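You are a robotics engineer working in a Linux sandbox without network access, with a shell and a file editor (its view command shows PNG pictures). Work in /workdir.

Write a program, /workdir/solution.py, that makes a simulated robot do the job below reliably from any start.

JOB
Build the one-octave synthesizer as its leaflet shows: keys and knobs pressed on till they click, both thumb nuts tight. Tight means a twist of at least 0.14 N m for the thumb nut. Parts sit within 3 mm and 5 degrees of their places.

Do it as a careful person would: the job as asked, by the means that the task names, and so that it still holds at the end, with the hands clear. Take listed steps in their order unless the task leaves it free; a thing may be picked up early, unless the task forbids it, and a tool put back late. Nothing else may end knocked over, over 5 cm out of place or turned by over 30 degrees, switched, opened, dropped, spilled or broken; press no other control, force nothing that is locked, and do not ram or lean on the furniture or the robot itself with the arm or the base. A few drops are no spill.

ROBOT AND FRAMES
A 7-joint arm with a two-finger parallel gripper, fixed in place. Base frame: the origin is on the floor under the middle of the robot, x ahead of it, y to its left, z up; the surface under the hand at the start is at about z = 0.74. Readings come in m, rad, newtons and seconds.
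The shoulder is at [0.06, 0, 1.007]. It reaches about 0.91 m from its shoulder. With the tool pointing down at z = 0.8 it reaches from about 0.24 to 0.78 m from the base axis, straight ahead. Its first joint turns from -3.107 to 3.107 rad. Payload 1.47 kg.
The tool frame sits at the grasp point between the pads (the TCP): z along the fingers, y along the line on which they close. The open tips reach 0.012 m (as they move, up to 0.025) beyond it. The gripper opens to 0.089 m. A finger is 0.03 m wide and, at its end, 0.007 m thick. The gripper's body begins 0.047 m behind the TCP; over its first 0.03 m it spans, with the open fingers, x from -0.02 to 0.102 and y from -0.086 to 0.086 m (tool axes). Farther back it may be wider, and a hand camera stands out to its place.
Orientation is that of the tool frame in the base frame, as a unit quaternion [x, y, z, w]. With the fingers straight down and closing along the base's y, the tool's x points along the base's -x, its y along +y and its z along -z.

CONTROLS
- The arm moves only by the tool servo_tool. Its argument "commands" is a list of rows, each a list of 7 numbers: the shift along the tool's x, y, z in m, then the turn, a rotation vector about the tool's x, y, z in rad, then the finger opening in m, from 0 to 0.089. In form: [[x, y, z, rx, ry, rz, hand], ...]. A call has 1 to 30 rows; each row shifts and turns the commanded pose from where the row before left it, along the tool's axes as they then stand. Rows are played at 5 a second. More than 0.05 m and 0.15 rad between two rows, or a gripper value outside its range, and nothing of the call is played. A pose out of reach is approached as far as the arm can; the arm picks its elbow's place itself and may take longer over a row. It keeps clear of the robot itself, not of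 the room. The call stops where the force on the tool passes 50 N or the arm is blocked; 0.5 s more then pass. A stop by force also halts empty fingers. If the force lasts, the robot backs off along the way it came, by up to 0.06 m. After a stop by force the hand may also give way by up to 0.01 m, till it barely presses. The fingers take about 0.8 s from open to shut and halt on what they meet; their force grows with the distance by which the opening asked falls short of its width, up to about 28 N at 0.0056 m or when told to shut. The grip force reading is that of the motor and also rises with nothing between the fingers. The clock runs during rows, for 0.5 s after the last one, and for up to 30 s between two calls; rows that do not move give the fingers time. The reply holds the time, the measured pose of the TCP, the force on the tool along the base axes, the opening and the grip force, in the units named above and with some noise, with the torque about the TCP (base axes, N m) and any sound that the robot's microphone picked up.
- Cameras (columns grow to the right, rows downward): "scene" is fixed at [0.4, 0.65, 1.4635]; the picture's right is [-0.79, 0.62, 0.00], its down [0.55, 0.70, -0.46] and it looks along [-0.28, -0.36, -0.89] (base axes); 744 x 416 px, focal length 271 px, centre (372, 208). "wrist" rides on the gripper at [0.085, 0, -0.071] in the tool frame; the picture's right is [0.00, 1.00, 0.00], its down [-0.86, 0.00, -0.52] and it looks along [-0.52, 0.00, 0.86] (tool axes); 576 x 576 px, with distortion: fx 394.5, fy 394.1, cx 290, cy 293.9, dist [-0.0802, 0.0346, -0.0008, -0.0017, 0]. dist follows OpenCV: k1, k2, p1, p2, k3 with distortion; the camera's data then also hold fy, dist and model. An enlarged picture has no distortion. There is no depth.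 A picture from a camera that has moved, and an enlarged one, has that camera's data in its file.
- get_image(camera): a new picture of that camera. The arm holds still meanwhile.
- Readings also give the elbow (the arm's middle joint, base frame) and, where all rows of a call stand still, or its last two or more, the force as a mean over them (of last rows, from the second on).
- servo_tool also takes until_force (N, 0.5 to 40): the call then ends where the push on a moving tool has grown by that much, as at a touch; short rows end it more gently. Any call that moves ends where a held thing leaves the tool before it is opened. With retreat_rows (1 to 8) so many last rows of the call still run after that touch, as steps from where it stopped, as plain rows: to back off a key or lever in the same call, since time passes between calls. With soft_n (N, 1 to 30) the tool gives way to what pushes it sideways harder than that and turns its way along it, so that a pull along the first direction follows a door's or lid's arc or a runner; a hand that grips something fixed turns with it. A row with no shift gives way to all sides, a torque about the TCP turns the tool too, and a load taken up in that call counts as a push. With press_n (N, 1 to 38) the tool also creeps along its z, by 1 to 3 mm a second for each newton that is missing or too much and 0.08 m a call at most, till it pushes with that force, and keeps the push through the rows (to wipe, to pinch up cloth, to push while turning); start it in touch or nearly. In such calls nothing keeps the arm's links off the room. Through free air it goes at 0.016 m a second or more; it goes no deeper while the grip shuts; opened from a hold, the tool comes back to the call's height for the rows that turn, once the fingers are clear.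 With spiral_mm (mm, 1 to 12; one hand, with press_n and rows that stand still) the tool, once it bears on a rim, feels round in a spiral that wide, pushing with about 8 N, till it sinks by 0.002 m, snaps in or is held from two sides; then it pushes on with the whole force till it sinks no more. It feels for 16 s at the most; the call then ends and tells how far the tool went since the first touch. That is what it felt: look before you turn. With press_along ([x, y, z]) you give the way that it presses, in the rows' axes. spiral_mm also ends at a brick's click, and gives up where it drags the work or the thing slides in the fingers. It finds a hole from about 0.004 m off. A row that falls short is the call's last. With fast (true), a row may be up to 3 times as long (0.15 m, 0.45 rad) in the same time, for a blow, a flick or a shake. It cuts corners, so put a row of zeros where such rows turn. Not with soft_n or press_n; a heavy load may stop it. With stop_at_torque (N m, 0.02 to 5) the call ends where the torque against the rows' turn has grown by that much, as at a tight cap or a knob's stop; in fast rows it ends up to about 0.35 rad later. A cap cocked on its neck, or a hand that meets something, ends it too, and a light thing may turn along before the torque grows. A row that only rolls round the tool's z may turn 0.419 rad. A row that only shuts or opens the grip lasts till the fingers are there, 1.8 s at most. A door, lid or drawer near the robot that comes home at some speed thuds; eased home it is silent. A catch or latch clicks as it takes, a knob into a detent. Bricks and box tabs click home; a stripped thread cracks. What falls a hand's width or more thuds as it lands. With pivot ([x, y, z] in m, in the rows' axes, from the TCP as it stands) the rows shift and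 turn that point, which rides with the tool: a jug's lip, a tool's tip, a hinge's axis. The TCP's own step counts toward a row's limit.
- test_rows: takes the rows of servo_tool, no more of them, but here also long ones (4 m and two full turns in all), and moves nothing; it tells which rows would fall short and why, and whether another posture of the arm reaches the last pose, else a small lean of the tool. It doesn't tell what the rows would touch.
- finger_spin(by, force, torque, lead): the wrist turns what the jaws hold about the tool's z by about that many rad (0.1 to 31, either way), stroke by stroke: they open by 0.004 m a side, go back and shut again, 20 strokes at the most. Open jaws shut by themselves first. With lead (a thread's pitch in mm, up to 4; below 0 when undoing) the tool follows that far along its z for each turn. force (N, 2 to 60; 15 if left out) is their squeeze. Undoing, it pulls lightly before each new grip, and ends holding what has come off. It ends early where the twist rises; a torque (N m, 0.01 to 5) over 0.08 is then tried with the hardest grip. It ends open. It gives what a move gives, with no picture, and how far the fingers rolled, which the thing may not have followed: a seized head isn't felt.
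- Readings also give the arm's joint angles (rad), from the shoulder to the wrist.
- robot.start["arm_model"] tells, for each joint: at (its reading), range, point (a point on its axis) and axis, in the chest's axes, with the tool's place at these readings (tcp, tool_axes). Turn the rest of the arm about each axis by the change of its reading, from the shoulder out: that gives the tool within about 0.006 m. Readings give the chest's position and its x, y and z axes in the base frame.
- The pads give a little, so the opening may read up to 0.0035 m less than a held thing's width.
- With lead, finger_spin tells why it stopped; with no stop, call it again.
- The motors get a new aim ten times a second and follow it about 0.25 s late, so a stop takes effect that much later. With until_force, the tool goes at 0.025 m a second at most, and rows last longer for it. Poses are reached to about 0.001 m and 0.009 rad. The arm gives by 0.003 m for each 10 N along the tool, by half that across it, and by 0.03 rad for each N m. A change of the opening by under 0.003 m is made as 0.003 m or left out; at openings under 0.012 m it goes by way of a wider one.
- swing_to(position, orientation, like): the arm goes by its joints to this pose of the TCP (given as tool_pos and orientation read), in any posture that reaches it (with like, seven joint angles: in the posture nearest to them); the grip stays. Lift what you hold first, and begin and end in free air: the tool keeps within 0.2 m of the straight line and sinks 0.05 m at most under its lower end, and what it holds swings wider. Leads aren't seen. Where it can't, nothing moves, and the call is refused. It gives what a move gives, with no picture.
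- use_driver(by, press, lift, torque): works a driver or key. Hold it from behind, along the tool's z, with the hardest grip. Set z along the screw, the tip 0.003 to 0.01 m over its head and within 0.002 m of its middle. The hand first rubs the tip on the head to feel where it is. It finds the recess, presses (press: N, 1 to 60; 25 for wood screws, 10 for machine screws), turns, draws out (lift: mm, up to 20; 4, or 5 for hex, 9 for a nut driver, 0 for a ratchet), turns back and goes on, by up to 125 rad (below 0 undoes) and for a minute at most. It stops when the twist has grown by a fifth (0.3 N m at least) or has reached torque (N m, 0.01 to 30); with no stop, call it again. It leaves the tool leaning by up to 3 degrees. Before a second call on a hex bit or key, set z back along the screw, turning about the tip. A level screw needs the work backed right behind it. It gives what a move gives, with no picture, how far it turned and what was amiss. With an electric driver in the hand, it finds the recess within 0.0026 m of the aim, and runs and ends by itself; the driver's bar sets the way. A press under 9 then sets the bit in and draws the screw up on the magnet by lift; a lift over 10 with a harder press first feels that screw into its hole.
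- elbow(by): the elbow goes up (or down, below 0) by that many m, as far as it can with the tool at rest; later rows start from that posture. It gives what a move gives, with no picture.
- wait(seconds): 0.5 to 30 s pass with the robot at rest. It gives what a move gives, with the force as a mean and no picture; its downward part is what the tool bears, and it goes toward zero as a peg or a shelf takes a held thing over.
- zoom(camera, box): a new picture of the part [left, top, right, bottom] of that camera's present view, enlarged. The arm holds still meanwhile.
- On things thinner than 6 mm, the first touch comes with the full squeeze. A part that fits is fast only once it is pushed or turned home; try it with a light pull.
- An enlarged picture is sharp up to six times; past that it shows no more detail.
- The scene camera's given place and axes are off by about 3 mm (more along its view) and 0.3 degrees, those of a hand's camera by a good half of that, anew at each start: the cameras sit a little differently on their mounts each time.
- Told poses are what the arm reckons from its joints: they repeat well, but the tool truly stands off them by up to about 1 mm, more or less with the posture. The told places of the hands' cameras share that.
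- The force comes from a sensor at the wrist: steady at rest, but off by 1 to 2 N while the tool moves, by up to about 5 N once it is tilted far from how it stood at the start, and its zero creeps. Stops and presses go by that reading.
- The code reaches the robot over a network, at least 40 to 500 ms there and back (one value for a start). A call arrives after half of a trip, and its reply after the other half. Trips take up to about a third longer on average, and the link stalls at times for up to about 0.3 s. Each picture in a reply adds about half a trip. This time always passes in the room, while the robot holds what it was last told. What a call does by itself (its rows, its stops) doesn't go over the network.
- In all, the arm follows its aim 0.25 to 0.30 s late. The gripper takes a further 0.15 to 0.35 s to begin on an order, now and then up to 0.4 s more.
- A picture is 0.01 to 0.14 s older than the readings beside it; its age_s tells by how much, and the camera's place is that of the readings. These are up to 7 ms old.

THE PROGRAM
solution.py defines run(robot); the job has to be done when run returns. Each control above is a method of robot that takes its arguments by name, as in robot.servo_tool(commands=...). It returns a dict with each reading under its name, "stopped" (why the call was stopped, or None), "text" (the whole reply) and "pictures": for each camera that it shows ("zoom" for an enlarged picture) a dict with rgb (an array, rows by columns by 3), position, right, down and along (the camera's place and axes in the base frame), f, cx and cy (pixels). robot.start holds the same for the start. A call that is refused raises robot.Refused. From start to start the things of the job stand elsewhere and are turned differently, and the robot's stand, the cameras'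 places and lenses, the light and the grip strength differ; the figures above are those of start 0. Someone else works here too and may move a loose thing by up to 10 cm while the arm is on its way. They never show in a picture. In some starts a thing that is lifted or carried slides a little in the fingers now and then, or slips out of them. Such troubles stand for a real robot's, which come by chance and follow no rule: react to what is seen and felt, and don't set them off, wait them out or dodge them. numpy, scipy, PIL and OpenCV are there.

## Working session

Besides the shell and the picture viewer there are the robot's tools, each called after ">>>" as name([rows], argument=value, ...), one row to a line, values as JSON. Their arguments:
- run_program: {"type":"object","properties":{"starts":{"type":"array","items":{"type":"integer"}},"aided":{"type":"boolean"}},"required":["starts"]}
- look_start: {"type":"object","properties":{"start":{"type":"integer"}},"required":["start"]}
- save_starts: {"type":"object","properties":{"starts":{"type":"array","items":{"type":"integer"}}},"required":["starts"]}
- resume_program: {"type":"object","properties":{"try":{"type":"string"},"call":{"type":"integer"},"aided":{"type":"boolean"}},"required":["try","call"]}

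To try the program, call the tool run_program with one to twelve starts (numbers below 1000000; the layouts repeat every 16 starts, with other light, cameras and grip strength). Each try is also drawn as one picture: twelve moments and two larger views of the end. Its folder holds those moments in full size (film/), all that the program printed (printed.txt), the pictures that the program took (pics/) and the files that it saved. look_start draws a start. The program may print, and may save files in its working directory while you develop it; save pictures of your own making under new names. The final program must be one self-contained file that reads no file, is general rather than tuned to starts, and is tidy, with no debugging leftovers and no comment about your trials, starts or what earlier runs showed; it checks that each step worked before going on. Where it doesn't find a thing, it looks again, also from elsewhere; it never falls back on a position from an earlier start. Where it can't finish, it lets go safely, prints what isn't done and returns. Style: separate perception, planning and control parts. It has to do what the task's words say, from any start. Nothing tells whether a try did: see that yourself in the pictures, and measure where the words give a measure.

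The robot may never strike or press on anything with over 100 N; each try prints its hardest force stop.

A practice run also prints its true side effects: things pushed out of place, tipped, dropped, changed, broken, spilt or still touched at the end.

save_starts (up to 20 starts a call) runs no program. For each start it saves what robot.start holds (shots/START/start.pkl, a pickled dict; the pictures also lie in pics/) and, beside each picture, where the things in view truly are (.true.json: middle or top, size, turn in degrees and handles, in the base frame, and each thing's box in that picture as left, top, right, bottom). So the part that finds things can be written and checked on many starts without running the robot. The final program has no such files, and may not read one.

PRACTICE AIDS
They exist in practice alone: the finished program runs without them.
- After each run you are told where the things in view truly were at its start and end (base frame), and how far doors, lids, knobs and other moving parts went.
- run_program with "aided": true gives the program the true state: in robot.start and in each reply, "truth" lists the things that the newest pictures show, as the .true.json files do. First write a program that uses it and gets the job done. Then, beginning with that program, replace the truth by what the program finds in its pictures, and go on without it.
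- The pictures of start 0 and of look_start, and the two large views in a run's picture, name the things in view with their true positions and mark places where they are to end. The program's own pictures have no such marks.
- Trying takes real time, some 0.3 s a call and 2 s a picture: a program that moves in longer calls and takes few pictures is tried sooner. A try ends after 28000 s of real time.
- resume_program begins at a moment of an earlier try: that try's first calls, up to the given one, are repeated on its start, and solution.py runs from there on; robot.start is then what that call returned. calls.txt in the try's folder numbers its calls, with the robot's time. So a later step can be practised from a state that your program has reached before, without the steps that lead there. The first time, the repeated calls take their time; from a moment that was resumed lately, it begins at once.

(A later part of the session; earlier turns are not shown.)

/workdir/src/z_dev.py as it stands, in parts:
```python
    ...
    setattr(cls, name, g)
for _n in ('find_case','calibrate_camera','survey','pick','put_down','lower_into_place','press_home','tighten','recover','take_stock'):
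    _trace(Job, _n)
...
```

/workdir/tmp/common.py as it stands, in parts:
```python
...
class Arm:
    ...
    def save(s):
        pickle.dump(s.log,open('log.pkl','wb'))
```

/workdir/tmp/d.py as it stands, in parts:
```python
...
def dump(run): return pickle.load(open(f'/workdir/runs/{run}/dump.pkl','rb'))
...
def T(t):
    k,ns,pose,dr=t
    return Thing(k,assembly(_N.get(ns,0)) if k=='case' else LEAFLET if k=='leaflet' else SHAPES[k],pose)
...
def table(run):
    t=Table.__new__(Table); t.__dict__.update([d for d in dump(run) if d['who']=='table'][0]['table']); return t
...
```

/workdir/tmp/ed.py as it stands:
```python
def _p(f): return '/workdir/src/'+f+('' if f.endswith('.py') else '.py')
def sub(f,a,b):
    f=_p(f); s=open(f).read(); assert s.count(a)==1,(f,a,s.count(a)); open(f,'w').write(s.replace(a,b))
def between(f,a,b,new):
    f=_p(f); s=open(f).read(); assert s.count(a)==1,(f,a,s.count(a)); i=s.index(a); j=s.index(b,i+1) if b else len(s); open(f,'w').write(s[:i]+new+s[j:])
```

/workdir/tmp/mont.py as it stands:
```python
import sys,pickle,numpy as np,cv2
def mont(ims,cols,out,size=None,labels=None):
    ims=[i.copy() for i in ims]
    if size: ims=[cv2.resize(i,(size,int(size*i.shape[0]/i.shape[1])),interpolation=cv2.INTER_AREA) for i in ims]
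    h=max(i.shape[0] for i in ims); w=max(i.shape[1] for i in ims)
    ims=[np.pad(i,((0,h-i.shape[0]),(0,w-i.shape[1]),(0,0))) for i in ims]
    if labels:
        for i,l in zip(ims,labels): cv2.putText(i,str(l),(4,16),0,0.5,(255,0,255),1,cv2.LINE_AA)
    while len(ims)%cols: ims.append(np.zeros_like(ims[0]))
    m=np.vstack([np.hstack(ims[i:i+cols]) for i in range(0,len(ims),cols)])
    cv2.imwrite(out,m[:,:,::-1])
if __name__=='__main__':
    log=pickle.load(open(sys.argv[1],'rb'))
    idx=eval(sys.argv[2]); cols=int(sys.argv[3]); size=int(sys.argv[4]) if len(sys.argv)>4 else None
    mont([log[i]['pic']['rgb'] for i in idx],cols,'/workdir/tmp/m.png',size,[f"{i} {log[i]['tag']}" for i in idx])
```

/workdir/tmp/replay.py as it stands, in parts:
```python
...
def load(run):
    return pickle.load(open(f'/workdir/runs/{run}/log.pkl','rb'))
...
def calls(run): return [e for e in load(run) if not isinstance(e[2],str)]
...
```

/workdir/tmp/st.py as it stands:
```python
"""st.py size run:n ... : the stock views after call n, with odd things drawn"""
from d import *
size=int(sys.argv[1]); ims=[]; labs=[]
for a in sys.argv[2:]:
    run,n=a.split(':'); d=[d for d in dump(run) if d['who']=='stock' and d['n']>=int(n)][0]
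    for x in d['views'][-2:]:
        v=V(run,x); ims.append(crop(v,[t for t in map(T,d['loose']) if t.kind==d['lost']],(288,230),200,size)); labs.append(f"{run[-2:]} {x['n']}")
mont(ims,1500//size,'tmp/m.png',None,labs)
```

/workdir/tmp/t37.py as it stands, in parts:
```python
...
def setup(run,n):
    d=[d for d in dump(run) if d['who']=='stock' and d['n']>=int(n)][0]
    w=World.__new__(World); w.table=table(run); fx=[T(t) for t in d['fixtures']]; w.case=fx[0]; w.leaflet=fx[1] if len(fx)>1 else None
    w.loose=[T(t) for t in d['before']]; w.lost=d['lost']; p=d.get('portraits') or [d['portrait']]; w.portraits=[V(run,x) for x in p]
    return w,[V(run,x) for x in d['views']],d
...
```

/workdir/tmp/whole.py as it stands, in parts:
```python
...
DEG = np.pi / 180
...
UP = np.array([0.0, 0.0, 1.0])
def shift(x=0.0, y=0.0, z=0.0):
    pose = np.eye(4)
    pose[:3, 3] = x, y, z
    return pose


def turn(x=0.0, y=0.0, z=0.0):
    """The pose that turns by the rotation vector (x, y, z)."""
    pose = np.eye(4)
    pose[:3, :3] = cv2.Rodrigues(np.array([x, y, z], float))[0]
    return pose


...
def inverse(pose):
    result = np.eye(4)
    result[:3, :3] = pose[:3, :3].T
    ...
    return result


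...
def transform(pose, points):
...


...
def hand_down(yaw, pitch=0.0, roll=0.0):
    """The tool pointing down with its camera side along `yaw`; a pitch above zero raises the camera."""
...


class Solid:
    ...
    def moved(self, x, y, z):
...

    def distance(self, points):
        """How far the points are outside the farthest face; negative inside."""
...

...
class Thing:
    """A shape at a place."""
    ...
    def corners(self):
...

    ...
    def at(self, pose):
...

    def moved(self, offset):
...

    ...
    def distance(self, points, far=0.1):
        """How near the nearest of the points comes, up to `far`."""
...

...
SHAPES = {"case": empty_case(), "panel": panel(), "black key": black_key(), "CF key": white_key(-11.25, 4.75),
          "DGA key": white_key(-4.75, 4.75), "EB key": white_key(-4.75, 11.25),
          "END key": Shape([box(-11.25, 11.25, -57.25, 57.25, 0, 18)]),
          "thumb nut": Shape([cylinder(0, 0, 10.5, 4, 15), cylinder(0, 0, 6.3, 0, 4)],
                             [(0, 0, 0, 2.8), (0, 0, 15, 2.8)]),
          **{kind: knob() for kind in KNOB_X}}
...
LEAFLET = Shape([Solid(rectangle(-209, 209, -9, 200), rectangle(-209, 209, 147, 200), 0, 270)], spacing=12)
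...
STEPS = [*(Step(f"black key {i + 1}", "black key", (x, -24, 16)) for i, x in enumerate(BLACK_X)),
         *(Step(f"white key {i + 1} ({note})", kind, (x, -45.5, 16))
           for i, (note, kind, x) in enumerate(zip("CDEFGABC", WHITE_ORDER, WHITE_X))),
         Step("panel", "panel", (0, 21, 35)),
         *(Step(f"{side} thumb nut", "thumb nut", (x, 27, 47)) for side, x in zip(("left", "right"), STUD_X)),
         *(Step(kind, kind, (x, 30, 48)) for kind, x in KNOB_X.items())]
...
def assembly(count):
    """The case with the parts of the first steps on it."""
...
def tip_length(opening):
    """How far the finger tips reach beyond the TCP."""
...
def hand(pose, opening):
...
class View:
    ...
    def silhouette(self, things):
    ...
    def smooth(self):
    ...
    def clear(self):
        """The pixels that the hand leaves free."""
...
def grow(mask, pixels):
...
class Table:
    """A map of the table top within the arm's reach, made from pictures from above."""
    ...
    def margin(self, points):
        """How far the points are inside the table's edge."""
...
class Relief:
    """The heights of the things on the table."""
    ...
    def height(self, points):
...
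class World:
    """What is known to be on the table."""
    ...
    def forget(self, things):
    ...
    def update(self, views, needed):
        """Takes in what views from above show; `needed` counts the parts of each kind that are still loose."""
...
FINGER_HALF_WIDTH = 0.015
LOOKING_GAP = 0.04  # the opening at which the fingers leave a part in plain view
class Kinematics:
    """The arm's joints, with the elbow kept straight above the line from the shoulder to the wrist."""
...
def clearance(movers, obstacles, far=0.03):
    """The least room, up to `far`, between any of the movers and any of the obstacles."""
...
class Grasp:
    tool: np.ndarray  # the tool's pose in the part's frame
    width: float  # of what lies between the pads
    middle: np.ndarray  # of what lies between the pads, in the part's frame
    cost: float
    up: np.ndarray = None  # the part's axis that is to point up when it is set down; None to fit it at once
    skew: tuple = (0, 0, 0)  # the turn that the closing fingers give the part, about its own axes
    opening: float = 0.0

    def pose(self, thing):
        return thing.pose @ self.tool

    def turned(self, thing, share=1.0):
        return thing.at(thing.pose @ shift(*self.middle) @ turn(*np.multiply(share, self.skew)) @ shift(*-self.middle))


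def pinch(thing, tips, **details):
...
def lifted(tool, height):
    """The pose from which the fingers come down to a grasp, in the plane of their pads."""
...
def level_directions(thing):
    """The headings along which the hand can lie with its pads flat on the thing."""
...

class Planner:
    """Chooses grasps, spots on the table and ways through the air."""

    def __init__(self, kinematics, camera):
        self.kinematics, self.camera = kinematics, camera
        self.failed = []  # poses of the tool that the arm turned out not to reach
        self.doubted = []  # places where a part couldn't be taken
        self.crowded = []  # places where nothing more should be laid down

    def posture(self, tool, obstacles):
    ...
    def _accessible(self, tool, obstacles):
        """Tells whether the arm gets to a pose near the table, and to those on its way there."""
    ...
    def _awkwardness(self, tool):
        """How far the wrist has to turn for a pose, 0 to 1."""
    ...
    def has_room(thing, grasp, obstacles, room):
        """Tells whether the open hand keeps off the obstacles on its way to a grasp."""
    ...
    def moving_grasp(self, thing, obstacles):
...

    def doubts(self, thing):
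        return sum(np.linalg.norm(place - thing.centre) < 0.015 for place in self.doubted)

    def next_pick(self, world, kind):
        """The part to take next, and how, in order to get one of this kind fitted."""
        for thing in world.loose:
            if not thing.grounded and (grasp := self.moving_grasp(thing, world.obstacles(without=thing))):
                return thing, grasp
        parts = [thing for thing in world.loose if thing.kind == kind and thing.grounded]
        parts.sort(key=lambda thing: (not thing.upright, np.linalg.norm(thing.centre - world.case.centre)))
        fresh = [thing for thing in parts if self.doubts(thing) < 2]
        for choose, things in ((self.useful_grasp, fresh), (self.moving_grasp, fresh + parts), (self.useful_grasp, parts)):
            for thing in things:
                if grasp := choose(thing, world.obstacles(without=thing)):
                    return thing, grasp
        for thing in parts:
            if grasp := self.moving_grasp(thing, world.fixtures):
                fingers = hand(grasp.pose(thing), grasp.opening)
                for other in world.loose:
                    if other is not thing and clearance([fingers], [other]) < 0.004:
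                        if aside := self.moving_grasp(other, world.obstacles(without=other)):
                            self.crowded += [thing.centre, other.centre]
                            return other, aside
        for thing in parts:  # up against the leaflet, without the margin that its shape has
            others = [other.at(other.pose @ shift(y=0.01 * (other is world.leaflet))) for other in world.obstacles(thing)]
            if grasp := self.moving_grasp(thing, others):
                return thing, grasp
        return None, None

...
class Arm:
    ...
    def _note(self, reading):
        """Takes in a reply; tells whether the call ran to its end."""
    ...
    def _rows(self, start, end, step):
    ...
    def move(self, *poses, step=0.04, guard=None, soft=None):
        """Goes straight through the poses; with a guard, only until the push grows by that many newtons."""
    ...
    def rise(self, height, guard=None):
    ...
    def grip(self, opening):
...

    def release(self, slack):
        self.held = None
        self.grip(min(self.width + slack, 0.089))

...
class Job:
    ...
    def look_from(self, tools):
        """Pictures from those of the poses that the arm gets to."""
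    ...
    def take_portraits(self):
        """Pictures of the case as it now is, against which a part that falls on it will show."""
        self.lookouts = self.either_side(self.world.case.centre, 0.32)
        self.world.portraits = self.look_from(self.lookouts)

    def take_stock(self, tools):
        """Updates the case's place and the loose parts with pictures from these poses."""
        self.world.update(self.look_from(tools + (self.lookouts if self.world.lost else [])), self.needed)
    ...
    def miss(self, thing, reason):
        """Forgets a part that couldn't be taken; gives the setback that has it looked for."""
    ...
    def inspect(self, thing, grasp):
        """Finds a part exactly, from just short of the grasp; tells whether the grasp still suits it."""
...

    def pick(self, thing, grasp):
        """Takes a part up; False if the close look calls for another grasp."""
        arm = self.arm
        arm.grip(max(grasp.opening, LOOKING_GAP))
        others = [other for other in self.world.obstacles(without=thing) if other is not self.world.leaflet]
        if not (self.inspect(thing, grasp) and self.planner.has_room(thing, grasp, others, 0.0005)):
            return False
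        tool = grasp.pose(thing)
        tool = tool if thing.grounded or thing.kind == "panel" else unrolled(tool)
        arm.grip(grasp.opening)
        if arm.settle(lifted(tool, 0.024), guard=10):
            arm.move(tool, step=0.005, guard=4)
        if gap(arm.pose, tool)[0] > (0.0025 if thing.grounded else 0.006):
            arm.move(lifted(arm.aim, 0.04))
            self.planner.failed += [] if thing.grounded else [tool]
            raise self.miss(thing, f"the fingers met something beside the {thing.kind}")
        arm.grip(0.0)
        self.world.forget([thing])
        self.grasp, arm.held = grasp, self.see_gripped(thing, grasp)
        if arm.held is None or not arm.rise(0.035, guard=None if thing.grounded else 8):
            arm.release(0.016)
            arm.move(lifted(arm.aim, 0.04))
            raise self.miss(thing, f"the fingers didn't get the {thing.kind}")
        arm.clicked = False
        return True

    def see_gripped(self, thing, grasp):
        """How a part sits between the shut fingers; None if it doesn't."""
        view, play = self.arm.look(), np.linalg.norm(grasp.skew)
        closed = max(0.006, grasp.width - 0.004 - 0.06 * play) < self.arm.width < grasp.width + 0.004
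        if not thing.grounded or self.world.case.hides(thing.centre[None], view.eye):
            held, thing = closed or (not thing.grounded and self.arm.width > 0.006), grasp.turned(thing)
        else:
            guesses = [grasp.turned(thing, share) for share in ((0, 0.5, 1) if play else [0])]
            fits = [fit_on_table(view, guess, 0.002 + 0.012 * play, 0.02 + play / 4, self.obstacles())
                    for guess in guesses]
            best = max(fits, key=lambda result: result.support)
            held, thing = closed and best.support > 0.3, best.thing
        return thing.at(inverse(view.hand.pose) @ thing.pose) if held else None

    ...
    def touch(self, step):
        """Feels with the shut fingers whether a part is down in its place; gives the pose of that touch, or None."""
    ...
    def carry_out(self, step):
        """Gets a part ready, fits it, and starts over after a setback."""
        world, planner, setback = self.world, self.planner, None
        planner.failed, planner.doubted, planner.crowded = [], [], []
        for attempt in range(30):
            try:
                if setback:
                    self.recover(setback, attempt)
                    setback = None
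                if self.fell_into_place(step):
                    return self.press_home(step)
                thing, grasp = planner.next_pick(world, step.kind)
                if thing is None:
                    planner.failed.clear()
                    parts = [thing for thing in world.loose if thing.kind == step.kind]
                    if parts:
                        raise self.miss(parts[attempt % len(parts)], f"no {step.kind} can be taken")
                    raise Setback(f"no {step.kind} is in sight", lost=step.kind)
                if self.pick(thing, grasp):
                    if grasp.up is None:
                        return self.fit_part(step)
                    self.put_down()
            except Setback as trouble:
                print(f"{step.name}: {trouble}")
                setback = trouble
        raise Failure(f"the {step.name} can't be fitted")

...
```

```bash
cd /workdir && python3 tmp/d.py 500 130 025_start55:893:inspect && cp tmp/m.png tmp/m1.png && python3 tmp/st.py 500 025_start55:885 && python3 -c "
from PIL import Image
a,b=Image.open('tmp/m1.png'),Image.open('tmp/m.png');c=Image.new('RGB',(1500,500));c.paste(b,(0,0));c.paste(a,(1000,0));c.save('tmp/m.png')"; cat tmp/t37.py tmp/t42.py; cat tmp/dev.py
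```

```text
"""t37.py run:n ... offline stray search"""
from d import *
def setup(run,n):
    d=[d for d in dump(run) if d['who']=='stock' and d['n']>=int(n)][0]
    w=World.__new__(World); w.table=table(run); fx=[T(t) for t in d['fixtures']]; w.case=fx[0]; w.leaflet=fx[1] if len(fx)>1 else None
    w.loose=[T(t) for t in d['before']]; w.lost=d['lost']; p=d.get('portraits') or [d['portrait']]; w.portraits=[V(run,x) for x in p]
    return w,[V(run,x) for x in d['views']],d
def truth(run,n,kind,c):
    L=R.calls(run); ts=[t for i in range(n-8,n+1) for t in L[i][2].get('truth') or [] if kind.split()[0].lower() in t['name']]
    if not ts: return ''
    t=min(ts,key=lambda t:np.linalg.norm(np.array(t['centre'])-c)); return f"err{np.round((c-t['centre'])*1000)} tilt{t['tilt']}"
if __name__=='__main__':
  ims=[];labs=[]
  for a in sys.argv[1:]:
    run,n=a.split(':'); w,vs,d=setup(run,n); t0=time.time(); kind=w.lost; found=[]; w._find_lost=lambda views: found.extend(World._find_lost(w,views)); w.update(vs,d['needed']); w.lost=kind
    found.sort(key=lambda r:-r.support)
    if not found: print(a,'nothing'); continue
    b=found[0].thing; print(a,w.lost,'%.0fs'%(time.time()-t0),[round(r.support,2) for r in found[:4]],'up',b.pose[2,:3].round(2),'tilt%.0f'%np.degrees(np.arccos(b.pose[2,2])),truth(run,d['n'],w.lost,b.centre))
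    v=min(vs,key=lambda v:np.linalg.norm(v.project(b.centre)-288))
    ims.append(crop(v,[b],v.project(b.centre),110,245,others=[w.case])); labs.append(a[7:])
  mont(ims,6,'tmp/m.png',None,labs)
from t37 import *
ims=[];labs=[]
for a in sys.argv[1:]:
    run,n=a.split(':'); w,vs,d=setup(run,n); kind=w.lost; t0=time.time(); w.update(vs,d['needed'])
    K=Kinematics(R.calls(run)[0][2]); P=Planner(K,CAMT)
    b=[t for t in w.loose if t.kind==kind][0]
    thing,g=P.next_pick(w,kind); print(a,kind,'up',b.pose[2,:3].round(2),'x.x %.2f'%(b.pose[:3,0]@w.case.pose[:3,0]),end=' ')
    if g:
        tool=g.pose(thing); print('w%.0f o%.0f c%.2f'%(g.width*1000,g.opening*1000,g.cost),'toolz',tool[:3,2].round(2),'up',g.up,end=' ')
        if g.up is not None:
            goal,t=P.set_down(w,thing.at(inverse(g.tool)),g.up,tool); print('->',goal and goal.pose[2,:3].round(2),t is not None and t[:3,2].round(2),end=' ')
            if goal: print('route',P.route(K.solve(shift(z=0.035)@tool),shift(z=0.035)@tool,shift(z=0.03)@t,g.width,thing.at(inverse(g.tool)),w.obstacles(without=thing))[1] is not None,end=' ')
    print('%.0fs'%(time.time()-t0))
    v=min(vs,key=lambda v:np.linalg.norm(v.project(b.centre)-288))
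    ims.append(crop(v,[b],v.project(b.centre),160,370,others=[w.case])); labs.append(a[7:])
mont(ims,4,'tmp/m.png',None,labs)
import sys,pickle,glob,json,time,os
sys.path.insert(0,'/workdir/tmp'); from mont import mont
SRC=''.join(open(f).read() for f in sorted(glob.glob('/workdir/src/[a-y]_*.py')))
open('/workdir/tmp/whole.py','w').write(SRC)
from whole import *
import whole
np.set_printoptions(precision=3,suppress=True,linewidth=200)
CAMT=np.eye(4); CAMT[:3,3]=0.085,0,-0.071; CAMT[:3,:3]=np.array([[0,1,0],[-0.8551,0,-0.5184],[-0.5184,0,0.8551]]).T
def draw(v,things,scale=1,im=None,col=(255,0,255),others=None):
    if im is None: im=cv2.resize(v.rgb,None,fx=scale,fy=scale,interpolation=cv2.INTER_CUBIC)
    for t in things:
        e=Edges(v,t,[o for o in things if o is not t] if others is None else others,4)
        if len(e.pixels)==0: continue
        off,w=e.nearest(1.2)
        for u,k in zip((e.pixels+0.5)*scale-0.5,w):
            cv2.circle(im,(int(round(u[0])),int(round(u[1]))),0 if scale<1.5 else 1,col if k>0.2 else (255,128,0),-1)
    return im
```

View /workdir/tmp/m.png

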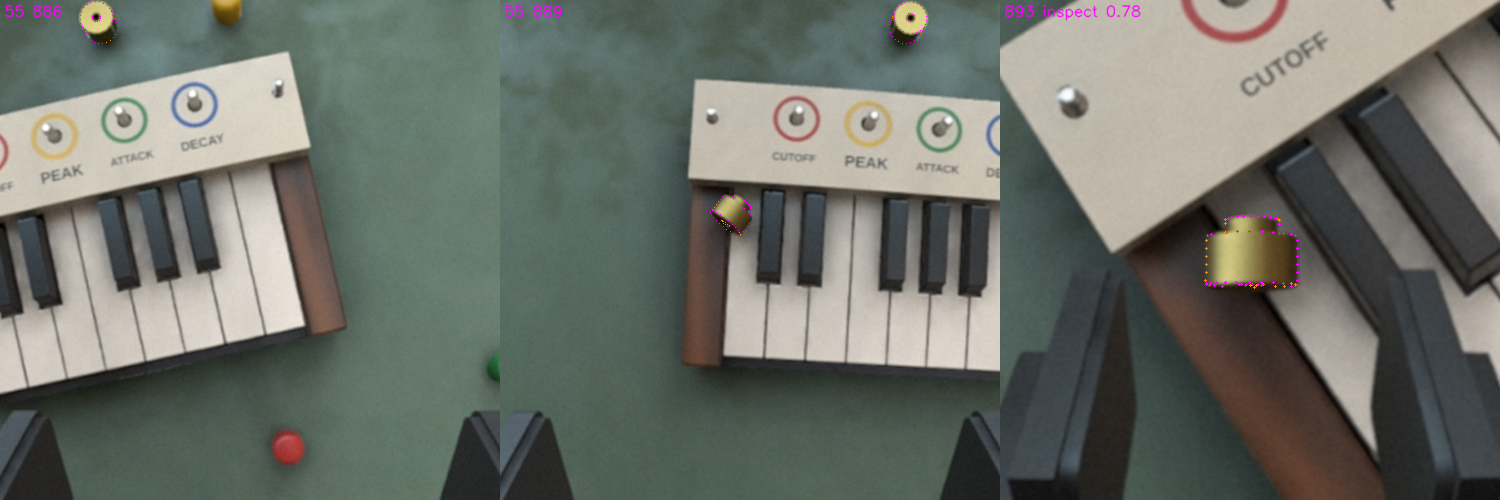

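```bash
cd /workdir
sed -n 1,112p src/c_view.py; cat build.py
```

```text
# ======================================================================================================
# Perception
# ======================================================================================================

class View:
    """A picture with its camera. `mount` corrects the camera's told place, in the camera's own axes."""

    def __init__(self, picture, mount):
        self.rgb = picture["rgb"]
        self.hand, self.load = None, []  # the hand and what it holds, where they stood for the picture
        self.size = np.array(self.rgb.shape[1::-1])
        axes = np.array([picture["right"], picture["down"], picture["along"]]).T
        self.told = shift(*picture["position"])
        self.told[:3, :3] = Rotation.from_matrix(axes).as_matrix()
        self.pose = self.told @ mount
        self.focal = np.array([picture["f"], picture.get("fy", picture["f"])])
        self.middle = np.array([picture["cx"], picture["cy"]])
        self.distortion = np.array(picture.get("dist", np.zeros(5)), float)

    @property
    def eye(self):
        return self.pose[:3, 3]

    @property
    def pixels(self):
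        return np.indices(self.size[::-1])[::-1].reshape(2, -1).T

    def project(self, points):
        local = (np.asarray(points) - self.eye) @ self.pose[:3, :3]
        depth = np.maximum(local[..., 2], 0.005)
        x, y = local[..., 0] / depth, local[..., 1] / depth
        k1, k2, p1, p2, _ = self.distortion
        square = np.minimum(x * x + y * y, 2.0)
        gain = 1 + k1 * square + k2 * square ** 2
        return np.stack([x * gain + 2 * p1 * x * y + p2 * (square + 2 * x * x),
                         y * gain + 2 * p2 * x * y + p1 * (square + 2 * y * y)], -1) * self.focal + self.middle

    def shows(self, points, border=2):
        pixels = self.project(points)
        return ((pixels > border) & (pixels < self.size - 1 - border)).all(-1)

    def locate(self, pixels, z):
        """The points at height z that these pixels show."""
        matrix = np.array([[self.focal[0], 0, self.middle[0]], [0, self.focal[1], self.middle[1]], [0, 0, 1]])
        flat = cv2.undistortPoints(np.array(pixels, float).reshape(-1, 1, 2), matrix, self.distortion)[:, 0]
        rays = np.c_[flat, np.ones(len(flat))] @ self.pose[:3, :3].T
        return self.eye + rays * (z - self.eye[2]) / np.minimum(rays[:, 2:], -1e-3)

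    def silhouette(self, things):
        mask = np.zeros(self.rgb.shape[:2], np.uint8)
        for thing in things:
            for solid in thing.shape.solids:
                corners = transform(thing.pose, solid.corners)
                if ((corners - self.eye) @ self.pose[:3, 2] > 0.01).all():
                    cv2.fillConvexPoly(mask, cv2.convexHull(np.int32(self.project(corners) * 16)), 1, shift=4)
        return mask > 0

    @cached_property
    def smooth(self):
        return cv2.GaussianBlur(self.rgb.astype(np.float32), (0, 0), 0.8)

    @cached_property
    def tint(self):
        """How much greener and how much warmer than the table each pixel is, whatever the light on it."""
        red, green, blue = cv2.GaussianBlur(np.log(np.float32(self.rgb) + 4), (0, 0), 1.0).transpose(2, 0, 1)
        tint = np.dstack([2 * green - red - blue, red - blue])
        pixels = np.indices(self.size // 8).reshape(2, -1).T * 8
        samples = tint[tuple(pixels.T[::-1])]
        near = np.linalg.norm(self.locate(pixels, TABLE_Z)[:, :2], axis=1) < 0.8
        greenish = near & (np.abs(samples - (0.35, -0.15)) < (0.2, 0.3)).all(1)
        return tint - (np.median(samples[greenish], axis=0) if greenish.mean() > 0.03 else (0.32, -0.14))

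    @cached_property
    def bare(self):
        """The pixels that have the colour of the table; in glare its green runs over, and it looks paler."""
        pale = (self.smooth[..., 1] > 251) & (self.tint[..., 0] < 0)
        return np.hypot(self.tint[..., 0] / np.where(pale, 0.22, 0.13), self.tint[..., 1] / 0.33) < 1

    @cached_property
    def clear(self):
        """The pixels that the hand leaves free."""
        return ~grow(self.silhouette([self.hand] if self.hand else []), 5)

    def patch(self, pose, half_width, half_length):
        """The grey picture, at 4 pixels to the mm, of a rectangle round a pose; None if it isn't all in view."""
        across, along = np.meshgrid(*[np.arange(-half, half + 0.1, 0.25) for half in (half_width, half_length)])
        points = transform(pose, np.stack([across, along, np.zeros_like(along)], -1) * MM)
        pixels = np.float32(self.project(points))
        if self.shows(points).all() and cv2.remap(np.uint8(self.clear), pixels, None, cv2.INTER_NEAREST).all():
            return cv2.remap(self.smooth, pixels, None, cv2.INTER_LINEAR).mean(2)
        return None

    def change(self, earlier, z):
        """How much each pixel differs from an earlier picture from about the same place, whatever the exposure."""
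        sources = np.float32(earlier.project(self.locate(self.pixels, z))).reshape(*self.size[::-1], 2)
        before = np.log(cv2.remap(earlier.smooth, sources, None, cv2.INTER_LINEAR, borderMode=cv2.BORDER_REPLICATE) + 10)
        now = np.log(self.smooth + 10)
        now -= np.median((now - before)[self.clear], axis=0)
        return np.maximum(now - cv2.dilate(before, np.ones((5, 5))), cv2.erode(before, np.ones((5, 5))) - now).max(2)


def disc(radius):
    return cv2.getStructuringElement(cv2.MORPH_ELLIPSE, (2 * radius + 1, 2 * radius + 1))


def grow(mask, pixels):
    return cv2.dilate(np.uint8(mask), disc(pixels)) > 0


def shrink(mask, pixels):
    return ~grow(~mask, pixels)

import glob,sys
files=sorted(glob.glob('/workdir/src/[a-y]_*.py'))+([] if 'final' in sys.argv else ['/workdir/src/z_dev.py'])+[a for a in sys.argv[1:] if a.endswith('.py')]
open('/workdir/solution.py','w').write(''.join(open(f).read() for f in files))
```

```bash
cd /workdir && cat tmp/replay.py; cat > tmp/e1.py <<'E'
from ed import *
# two-stage grip
sub('f_control', '''    def release(self, slack):''', '''    def squeeze(self, least):
        """Shuts the fingers on a part at least this wide. They grow longer as they shut, so they stop if it isn't there."""
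        if least > 0.04:
            self.grip(least - 0.005)
        if least <= 0.04 or self.width > least:
            self.grip(0.0)

    def drag(self, way):
        """Slides along with a light push on whatever is under the finger tips."""
        rows = self._rows(self.aim, shift(*way) @ self.aim, 0.004)
        self._note(self.robot.servo_tool(commands=np.array(rows).tolist(), press_n=4, until_force=8))
        self.aim = self.pose

    def release(self, slack):''')
sub('g_job', '''        arm.grip(0.0)
        self.world.forget([thing])
''', '''        arm.squeeze(grasp.least_width)
        self.world.forget([thing])
''')
sub('g_job', '''closed = max(0.006, grasp.width - 0.004 - 0.06 * play) < self.arm.width''', '''closed = grasp.least_width < self.arm.width''')
sub('e_plan', '''    opening: float = 0.0

    def pose(self, thing):''', '''    opening: float = 0.0
    slide: np.ndarray = None  # for a part that is only touched on top: how far it is drawn along

    @property
    def least_width(self):
        """The smallest opening that the fingers may read with the part between them."""
        return max(0.006, self.width - 0.004 - 0.06 * np.linalg.norm(self.skew))

    def pose(self, thing):''')
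sub('e_plan', '''class Planner:
''', '''def touches(thing):
    """The ways to set the shut fingers on top of a part, near its middle."""
    grasps = []
    for yaw, along, across, lean in product(level_directions(thing), (0, 0.01, -0.01), (0, 0.005, -0.005), (0, 15, -15)):
        tips = shift(*thing.centre) @ turn(z=yaw) @ shift(along, across) @ turn(x=lean * DEG) @ hand_down(0)
        x, y, z = transform(inverse(tips), thing.points).T
        under = (np.abs(x) < FINGER_HALF_WIDTH) & (np.abs(y) < 0.007)
        if under.any():
            tool = inverse(thing.pose) @ tips @ shift(z=z[under].min() - tip_length(0.0))
            grasps.append(Grasp(tool, 0.0, thing.shape.centre, 50 * abs(along) + 100 * abs(across) + abs(lean) / 15))
    return grasps


class Planner:
''')
sub('e_plan', '''    def doubts(self, thing):''', '''    def sliding_touch(self, thing, world):
        """For a part that is hemmed in: a touch on its top, and the way in which it is drawn into the open."""
        obstacles, relief = world.obstacles(without=thing), Relief([world.case])
        near = [other for other in obstacles if other.distance(thing.points) < 0.08]

        def cost(way):
            footprint = thing.points + way
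            round_it = (footprint[::3, None] + 0.015 * np.array([(1, 0, 0), (-1, 0, 0), (0, 1, 0), (0, -1, 0)])).reshape(-1, 3)
            fall = max(0.0, thing.corners[:, 2].min() - relief.height(footprint).max())
            rubbing = -min(0.0, *(clearance([thing.moved(share * way + 0.003 * UP)], near) for share in (0.3, 0.6, 1)))
            crowding = np.mean([other.distance(points) < 0.01 for points in round_it[:, None] + 0.012 * UP for other in near] or [0])
            return 300 * rubbing + 20 * fall + crowding + 3 * np.linalg.norm(way)

        ways = [length * turn(z=yaw)[:3, 0] for length in (0.03, 0.05) for yaw in np.arange(24) * 15 * DEG]
        ways = [way for way in ways if world.table.margin(thing.centre + way) > 0.04]
        candidates = sorted(touches(thing), key=lambda grasp: grasp.cost + self._awkwardness(grasp.pose(thing)))
        candidates = [grasp for grasp in candidates if self.has_room(thing, grasp, obstacles, 0.001)]
        for way, grasp in product(sorted(ways, key=cost)[:8], candidates):
            tool = grasp.pose(thing)
            if (clearance([hand(shift(*share * way) @ tool, 0.0) for share in (0.5, 1)], obstacles) > 0.001
                    and self._accessible(tool, obstacles)):
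                return replace(grasp, slide=way)
        return None

    def doubts(self, thing):''')
E
cd tmp && python3 e1.py && cat > t46.py <<'E'
from t37 import *
ims=[];labs=[]
for a in sys.argv[1:]:
    run,n=a.split(':'); w,vs,d=setup(run,n); w.loose=[T(t) for t in d['loose']]; kind=d['lost']
    K=Kinematics(R.calls(run)[0][2]); P=Planner(K,CAMT)
    b=min([t for t in w.loose if t.kind==kind],key=lambda t:t.grounded); t0=time.time()
    g=P.sliding_touch(b,w); ci=inverse(w.case.pose)
    print(a,kind,'at',(transform(ci,b.centre)*1000).round(),'%.0fs'%(time.time()-t0),g and ('cost %.1f'%g.cost,(ci[:3,:3]@g.slide*1000).round(),(ci@g.pose(b))[:3,0].round(2)), g and bool(P.moving_grasp(b.moved(g.slide),w.obstacles(b))))
E
cd .. && python3 tmp/t46.py 025_start55:885 025_start49:1560
```

```text
"""replay(run, upto): feeds the logged replies to the run's own solution (or current with cur=True) and collects FITS"""
import sys,pickle,types,io,contextlib,os,numpy as np,cv2,glob
class End(BaseException): pass
def load(run):
    return pickle.load(open(f'/workdir/runs/{run}/log.pkl','rb'))
import functools
@functools.cache
def index(run):
    log=[e for e in load(run) if not isinstance(e[2],str)]
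    ns=[n for n,e in enumerate(log) if 'wrist' in (e[2].get('pictures') or {})]
    fs=sorted(glob.glob(f'/workdir/runs/{run}/pics/*_wrist.png'),key=lambda f:int(os.path.basename(f).split('_')[0]))
    if len(ns)!=len(fs): print('pics',len(ns),len(fs))
    return dict(zip(ns,fs))
def calls(run): return [e for e in load(run) if not isinstance(e[2],str)]
def pic(run,n):
    ix=index(run); n=max(k for k in ix if k<=n)
    return cv2.imread(ix[n])[...,::-1].copy()
class Fake:
    class Refused(Exception): pass
    def __init__(s,run,upto):
        s.run=run; s.log=load(run); s.i=0; s.n=0; s.upto=upto
        s.start=s.fill(s.log[0][2])
    def fill(s,r):
        r=dict(r)
        if r.get('pictures'): r['pictures']={c:dict(p,rgb=pic(s.run,s.n)) if c=='wrist' else p for c,p in r['pictures'].items()}
        return r
    def __getattr__(s,name):
        def call(**k):
            s.i+=1
            if s.i>=len(s.log) or s.n>=s.upto: raise End()
            nm,kw,r=s.log[s.i]
            if nm!=name: print('DIVERGED',s.n,nm,name); raise End()
            if isinstance(r,str): raise s.Refused(r)
            s.n+=1
            return s.fill(r)
        return call
def replay(run,upto=10**9,cur=False,quiet=True):
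    src=open('/workdir/solution.py' if cur or not os.path.exists(f'/workdir/runs/{run}/solution.py') else f'/workdir/runs/{run}/solution.py').read()
    m=types.ModuleType('sol'); sys.modules['sol']=m; exec(compile(src,'sol.py','exec'),m.__dict__); m._KEEP=True
    with contextlib.redirect_stdout(io.StringIO() if quiet else sys.stdout):
        try: m.run(Fake(run,upto))
        except End: pass
    return m
025_start55:885 thumb nut at [-92. -24.  45.] 5s ('cost 0.0', array([-26., -15.,   0.]), array([ 0.56,  0.83, -0.  ])) True
025_start49:1560 blue knob at [86. 60. 12.] 7s ('cost 0.5', array([15., 26.,  0.]), array([0.27, 0.96, 0.  ])) True
```

```bash
cd /workdir && cat > tmp/e1.py <<'E'
from ed import *
between('e_plan', '''    def sliding_touch(self''', '''    def doubts(self''', '''    def sliding_touch(self, thing, world):
        """For a part that is hemmed in: a touch on its top, and the way in which it is drawn into the open."""
        obstacles, points = world.obstacles(without=thing), thing.points
        relief, underside = Relief(obstacles), points[:, 2].min()
        around = 0.015 * np.array([turn(z=yaw)[:3, :1].T for yaw in np.arange(8) * 45 * DEG])

        def cost(way):
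            path, surroundings, ground = ((relief.height(points + offset) - underside) / 0.005
                                          for offset in (np.linspace([way / 4], [way], 4), way + around, way))
            return (6 * np.clip(path, 0.5, 1).mean() + np.clip(surroundings, 0, 1).mean()
                    + 0.2 * np.clip(-ground, 0, 4).mean() + 3 * np.linalg.norm(way))

        ways = [length * turn(z=yaw)[:3, 0] for length in (0.03, 0.05) for yaw in np.arange(24) * 15 * DEG]
        ways = [way for way in ways if world.table.margin(thing.centre + way) > 0.04]
        grasps = sorted(touches(thing), key=lambda grasp: grasp.cost + self._awkwardness(grasp.pose(thing)))
        for way, grasp in product(sorted(ways, key=cost)[:8], grasps):
            tool = grasp.pose(thing)
            if (clearance([hand(shift(*share * way) @ tool, 0.0) for share in (0, 0.5, 1)], obstacles) > 0.001
                    and self.has_room(thing, grasp, obstacles, 0.001) and self._accessible(tool, obstacles)):
                return replace(grasp, slide=way)
        return None

''')
sub('e_plan', '''        for thing in world.loose:
            if not thing.grounded and (grasp := self.moving_grasp(thing, world.obstacles(without=thing))):
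                return thing, grasp
''', '''        for thing in world.loose:
            if not thing.grounded:
                grasp = self.moving_grasp(thing, world.obstacles(without=thing))
                if self.doubts(thing) in ((2, 4) if grasp else range(4)):
                    grasp = self.sliding_touch(thing, world) or grasp
                if grasp:
                    return thing, grasp
''')
sub('e_plan', '''        for thing in parts:  # up against the leaflet, without the margin that its shape has
            others = [other.at(other.pose @ shift(y=0.01 * (other is world.leaflet))) for other in world.obstacles(thing)]
            if grasp := self.moving_grasp(thing, others):
                return thing, grasp
''', '''        for thing in parts:  # up against the leaflet, the margin that its shape has is done without
            others = [other.at(other.pose @ shift(y=0.01 * (other is world.leaflet))) for other in world.obstacles(thing)]
            if grasp := self.sliding_touch(thing, world) or self.moving_grasp(thing, others):
                return thing, grasp
''')
sub('g_job', '''    def pick(self, thing, grasp):''', '''    def slide_free(self, thing, touch):
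        """Draws a part that the fingers can't get round into the open, by a light touch on its top."""
        arm = self.arm
        arm.grip(LOOKING_GAP)
        if self.inspect(thing, touch):
            arm.grip(0.0)
            tool = touch.pose(thing)
            if arm.move(lifted(tool, 0.015), guard=5) and not arm.move(shift(z=-0.005) @ tool, step=0.002, guard=3):
                arm.drag(touch.slide)
            arm.rise(0.04)
            raise self.miss(thing, f"the {thing.kind} was hemmed in")

    def pick(self, thing, grasp):''')
sub('g_job', '''                if self.pick(thing, grasp):
''', '''                if grasp.slide is not None:
                    self.slide_free(thing, grasp)
                elif self.pick(thing, grasp):
''')
sub('g_job', '''        self.world.portraits = self.look_from(self.lookouts)
''', '''        self.world.portraits = self.look_from(self.lookouts)
        for view in self.world.portraits:  # a stray part that is there already is blotted out
            view.smooth[grow(view.silhouette([thing for thing in self.world.loose if not thing.grounded]), 3)] = 0
''')
E
cd tmp && python3 e1.py && cd .. && python3 tmp/t46.py 025_start55:885 025_start49:1560
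cat > tmp/mkresume.py <<'E'
"""mkresume.py run n : writes tmp/x_resume.py that restores the world as after the stock at/after call n; prints the call to resume from"""
from d import *
run,n=sys.argv[1],int(sys.argv[2])
d=[d for d in dump(run) if d['who']=='stock' and d['n']>=n][0]
print('resume at call',d['n'])
open('/workdir/tmp/x_resume.py','w').write(f'''
def _build(self):
    import glob, os
    D=_pickle.load(open('/workdir/runs/{run}/dump.pkl','rb')); d=[d for d in D if d['who']=='stock' and d['n']>={n}][0]
    N={{len(assembly(i).solids):i for i in range(21)}}
    T=lambda t: Thing(t[0],assembly(N.get(t[1],0)) if t[0]=='case' else LEAFLET if t[0]=='leaflet' else SHAPES[t[0]],t[2])
    t=Table.__new__(Table); t.__dict__.update([x for x in D if x['who']=='table'][0]['table'])
    w=self.world=World.__new__(World); w.table=t; w.case,w.leaflet=map(T,d['fixtures']); w.loose=[T(x) for x in d['loose']]; w.lost=None
    self.done=N[d['fixtures'][0][1]]; self.arm.mount=d['views'][0]['mount']
    self.take_portraits()
    _PRE(self)
    for step in STEPS[self.done:self.done+_STEPS]:
        self.carry_out(step); self.done+=1
        self.world.case = replace(self.world.case, shape=assembly(self.done)); self.take_portraits()
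Job.build=_build
_STEPS={sys.argv[3] if len(sys.argv)>3 else 1}
def _PRE(self):
    for t in self.world.loose:
        if not t.grounded: self.planner.doubted+=[t.centre]*2
_co=Job.carry_out
def _co2(self,step):
    g=Planner.doubts; first=[True]
    def doubts(p,t):
        if first and not t.grounded: first.clear(); return 2
        return g(p,t)
    Planner.doubts=doubts
    try: _co(self,step)
    finally: Planner.doubts=g
Job.carry_out=_co2
_init=Job.__init__
def _init2(self,robot):
    s0=_pickle.load(open('/workdir/runs/{run}/log.pkl','rb'))[0][2]
    st=dict(robot.start); st['arm_model']=s0['arm_model']
    for k in ('chest position','chest axes'): st.setdefault(k,s0[k])
    if 'tool_pos' not in st: st.update(robot.wait(seconds=0.5))
    if 'wrist' not in (st.get('pictures') or {{}}): st['pictures']=robot.get_image(camera='wrist')['pictures']
    robot.start=st; _init(self,robot)
Job.__init__=_init2
''')
E
sed -i "s/'tighten','recover'/'tighten','slide_free','recover'/" src/z_dev.py
python3 tmp/mkresume.py 025_start55 885 && python3 build.py tmp/x_resume.py && sed -n 885,892p runs/025_start55/calls.txt | cut -c1-150
```

```text
025_start55:885 thumb nut at [-92. -24.  45.] 0s ('cost 0.0', array([-15., -26.,   0.]), array([ 0.56,  0.83, -0.  ])) True
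025_start49:1560 blue knob at [86. 60. 12.] 0s ('cost 0.5', array([21., 21.,  0.]), array([0.27, 0.96, 0.  ])) True
resume at call 889
885 1302.8 s wait
886 1302.9 s get_image
887 1304.4 s swing_to
888 1305.5 s wait
889 1305.7 s get_image
890 1315.2 s servo_tool
891 1318.2 s swing_to
892 1319.3 s wait
```

>>> resume_program(try="025_start55", call=889, aided=true)

```text
start 55: the program ran to its end; ended at 2061 s after 405 calls; force stops 0; side effects: none; picture: runs/026_start55/film.png
truly, at the start (base frame, m): knob panel middle [0.708, 0.168, 0.746], turned -52.0 degrees; black piano key middle [0.663, 0.057, 0.746], turned -144.0 degrees; black piano key middle [0.755, -0.036, 0.746], turned 139.0 degrees; black piano key middle [0.585, 0.173, 0.746], turned 58.0 degrees; black piano key middle [0.612, -0.011, 0.746], turned -117.0 degrees; black piano key middle [0.884, 0.124, 0.746], turned 71.0 degrees; white cf piano key middle [0.125, 0.565, 0.749], turned 125.0 degrees; white dga piano key middle [0.145, 0.447, 0.749], turned -144.0 degrees; white eb piano key middle [0.235, 0.692, 0.749], turned 117.0 degrees; white cf piano key middle [0.208, 0.539, 0.749], turned -48.0 degrees; white dga piano key middle [0.374, 0.727, 0.749], turned -32.0 degrees; white dga piano key middle [0.503, 0.556, 0.749], turned -143.0 degrees; white eb piano key middle [0.346, 0.562, 0.749], turned -86.0 degrees; white end piano key middle [0.248, 0.483, 0.749], turned -24.0 degrees; thumb nut middle [0.377, 0.302, 0.747], turned 177.0 degrees; thumb nut middle [0.606, 0.463, 0.747], turned -178.0 degrees
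truly, at the end (base frame, m): 
left thumb nut: the case isn't where it was | left thumb nut: the case isn't where it was | left thumb nut: the case isn't where it was | left thumb nut: the case isn't where it was | Not done: right thumb nut, red knob, yellow knob, green knob, blue knob | cpu 95.035213746
```

```bash
cd /workdir && head -60 runs/026_start55/out.txt | cut -c1-190; ls runs/026_start55 runs/026_start55/pics | head -20
```

```text
  slide_free #7 <thumb nut [434.4 437.1 785.4] up[-0.2  -0.98  0.07] y-98.2> <w0.0 o0 c0.00 k0>
    fit #11 inspect thumb nut s0.33 mm[ 0.5 -1.8 -0.3] deg[ 0.3 -0.9  1.2]
left thumb nut: the thumb nut isn't where it was seen
  recover #11  
  take_stock #11 
    fit #24 _follow_case case s0.48 mm[-2.2 -1.2  0. ] deg[ 0.   0.  -0.3]
    fit #24 _follow_case case s0.48 mm[-1.8 -1.5  0. ] deg[ 0.   0.  -0.6]
    search [np.float64(0.42), np.float64(0.41), np.float64(0.41), np.float64(0.41)] <thumb nut [568.2 448.8 752.7] up[-0.83  0.21  0.51] y141.6>
    stock 4 views; missing {} extra {} lost thumb nut -> None odd ['<thumb nut [568.2 448.8 752.7] up[-0.83  0.21  0.51] y141.6>'] cpu 15
  pick #24 <thumb nut [568.2 448.8 752.7] up[-0.83  0.21  0.51] y141.6> <w21.5 o37 c2.00 k0>
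    fit #28 inspect thumb nut s0.24 mm[-0.8 -1.1  0.3] deg[-0.5  0.4  0.1]
left thumb nut: the thumb nut isn't where it was seen
  recover #28  
  take_stock #28 
    fit #41 _follow_case case s0.55 mm[-1.  -0.2  0. ] deg[ 0.   0.  -0.2]
    search [np.float64(0.38), np.float64(0.38), np.float64(0.38), np.float64(0.37)] <thumb nut [568.  449.7 756.8] up[ 0.84  0.34 -0.43] y140.5>
    stock 4 views; missing {} extra {} lost thumb nut -> None odd ['<thumb nut [568.  449.7 756.8] up[ 0.84  0.34 -0.43] y140.5>'] cpu 13
  pick #41 <thumb nut [568.  449.7 756.8] up[ 0.84  0.34 -0.43] y140.5> <w21.6 o38 c2.00 k0>
    fit #45 inspect thumb nut s0.44 mm[-1.2 -2.5  3.3] deg[-1.9  1.3  0.9]
      #48 servo_tool t1388.8 z56.4 F[-0.3, -0.7, 0.4] w0.0371 stopped in row 3: the force on the tool chang 
left thumb nut: the fingers met something beside the thumb nut
  recover #49  
  take_stock #49 
    fit #62 _follow_case case s0.55 mm[-0.8 -0.1  0. ] deg[0.  0.  0.1]
    search [0.46, np.float64(0.38), np.float64(0.38), np.float64(0.38)] <thumb nut [445.2 437.8 784.7] up[ 0.1  -0.44  0.89] y98.5>
    stock 4 views; missing {} extra {} lost thumb nut -> None odd ['<thumb nut [445.2 437.8 784.7] up[ 0.1  -0.44  0.89] y98.5>'] cpu 12
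  slide_free #62 <thumb nut [445.2 437.8 784.7] up[ 0.1  -0.44  0.89] y98.5> <w0.0 o0 c0.00 k0>
    fit #66 inspect thumb nut s0.93 mm[ 0.3 -0.1 -0.6] deg[-0.2 -0.4  0.1]
      #69 servo_tool t1443.6 z78.5 F[-0.9, -0.5, 0.9] w0.0 stopped in row 10: the force on the tool chan 
left thumb nut: the thumb nut was hemmed in
  recover #71  
  take_stock #71 
    fit #84 _follow_case case s0.59 mm[-0.4 -0.1  0. ] deg[ 0.  0. -0.]
    search [0.62, 0.61, 0.61, 0.61] <thumb nut [432.  435.2 784.9] up[0.77 0.62 0.12] y65.2>
    stock 4 views; missing {} extra {} lost thumb nut -> None odd ['<thumb nut [432.  435.2 784.9] up[0.77 0.62 0.12] y65.2>'] cpu 9
  slide_free #84 <thumb nut [432.  435.2 784.9] up[0.77 0.62 0.12] y65.2> <w0.0 o0 c0.00 k0>
    fit #88 inspect thumb nut s0.91 mm[ 0.5 -0.7 -0.6] deg[-0.9 -2.5  0.5]
      #91 servo_tool t1484.6 z79.6 F[-0.7, -0.8, 0.7] w0.0 stopped in row 10: the force on the tool chan 
      #92 servo_tool t1486.5 z80.8 F[-0.8, -0.5, 0.1] w0.0 stopped in row 7: the force on the tool chang 
left thumb nut: the thumb nut was hemmed in
  recover #93  
  take_stock #93 
    fit #106 _follow_case case s0.53 mm[-0.3  0.7  0. ] deg[0.  0.  0.1]
    search [0.64, 0.64, 0.64, 0.64] <thumb nut [412.6 437.4 783.8] up[-0.02 -0.01 -1.  ] y24.3>
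    stock 4 views; missing {} extra {} lost thumb nut -> None odd ['<thumb nut [412.6 437.4 783.8] up[-0.02 -0.01 -1.  ] y24.3>'] cpu 9
  pick #106 <thumb nut [412.6 437.4 783.8] up[-0.02 -0.01 -1.  ] y24.3> <w21.0 o30 c2.00 k0>
    fit #110 inspect thumb nut s0.72 mm[ 0.2  0.  -0.3] deg[ 0.8 -0.2 -0. ]
  put_down #117
  pick #122 <thumb nut [605.3 463.1 747.7] up[0. 0. 1.] y90.0> <w21.0 o37 c0.00 k0>
    fit #127 inspect thumb nut s0.95 mm[-0.1 -0.2  0. ] deg[0. 0. 0.]
    fit #133 see_gripped thumb nut s0.97 mm[-0.6  0.1  0. ] deg[0. 0. 0.]
  lower_into_place #134 left thumb nut
    fit #138 see_held thumb nut s0.84 mm[ 0.3  0.  -0.4] deg[ 0.  -0.4  0. ]
    fit #138 see_case case s0.41 mm[ 0.3 -0.8  0.2] deg[ 0.   0.  -0.4]
    fit #141 see_held thumb nut s0.84 mm[ 0.1  0.  -0.1] deg[-0.   0.1  0. ]
    fit #141 see_case case s0.35 mm[-0.1  0.  -0.1] deg[ 0.   0.  -0.1]
left thumb nut: the case isn't where it was
  recover #141  
  take_stock #141 
    fit #148 _follow_case case s0.58 mm[0.6 1.  0. ] deg[0.  0.  0.1]
runs/026_start55:
calls.txt
dump.pkl
film
film.png
log.pkl
out.txt
pics
printed.txt
solution.py

runs/026_start55/pics:
1005_wrist.json
1005_wrist.png
1008_wrist.json
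1008_wrist.png
1011_wrist.json
1011_wrist.png
1014_wrist.json
1014_wrist.png
```

```bash
cd /workdir && python3 - <<'E'
import cv2,glob,os
fs=sorted(glob.glob('runs/026_start55/pics/*_wrist.png'),key=lambda f:int(os.path.basename(f).split('_')[0]))
print(len(fs),[os.path.basename(f)[:5] for f in fs[:40]])
import sys; sys.path.insert(0,'tmp')
from mont import mont
g=[f for f in fs if 889<int(os.path.basename(f).split('_')[0])<1010]
sel=[g[i] for i in (0,2,6,7)]+g[-12:][:8]
mont([cv2.resize(cv2.imread(f)[...,::-1],(370,370)) for f in sel],4,'tmp/m.png',None,[os.path.basename(f)[:5] for f in sel])
E
```

```text
83 ['951_w', '955_w', '958_w', '962_w', '966_w', '969_w', '972_w', '975_w', '980_w', '984_w', '987_w', '990_w', '993_w', '997_w', '1005_', '1008_', '1011_', '1014_', '1019_', '1028_', '1031_', '1034_', '1037_', '1041_', '1050_', '1053_', '1056_', '1059_', '1064_', '1070_', '1081_', '1087_', '1092_', '1095_', '1099_', '1102_', '1111_', '1117_', '1123_', '1126_']
```

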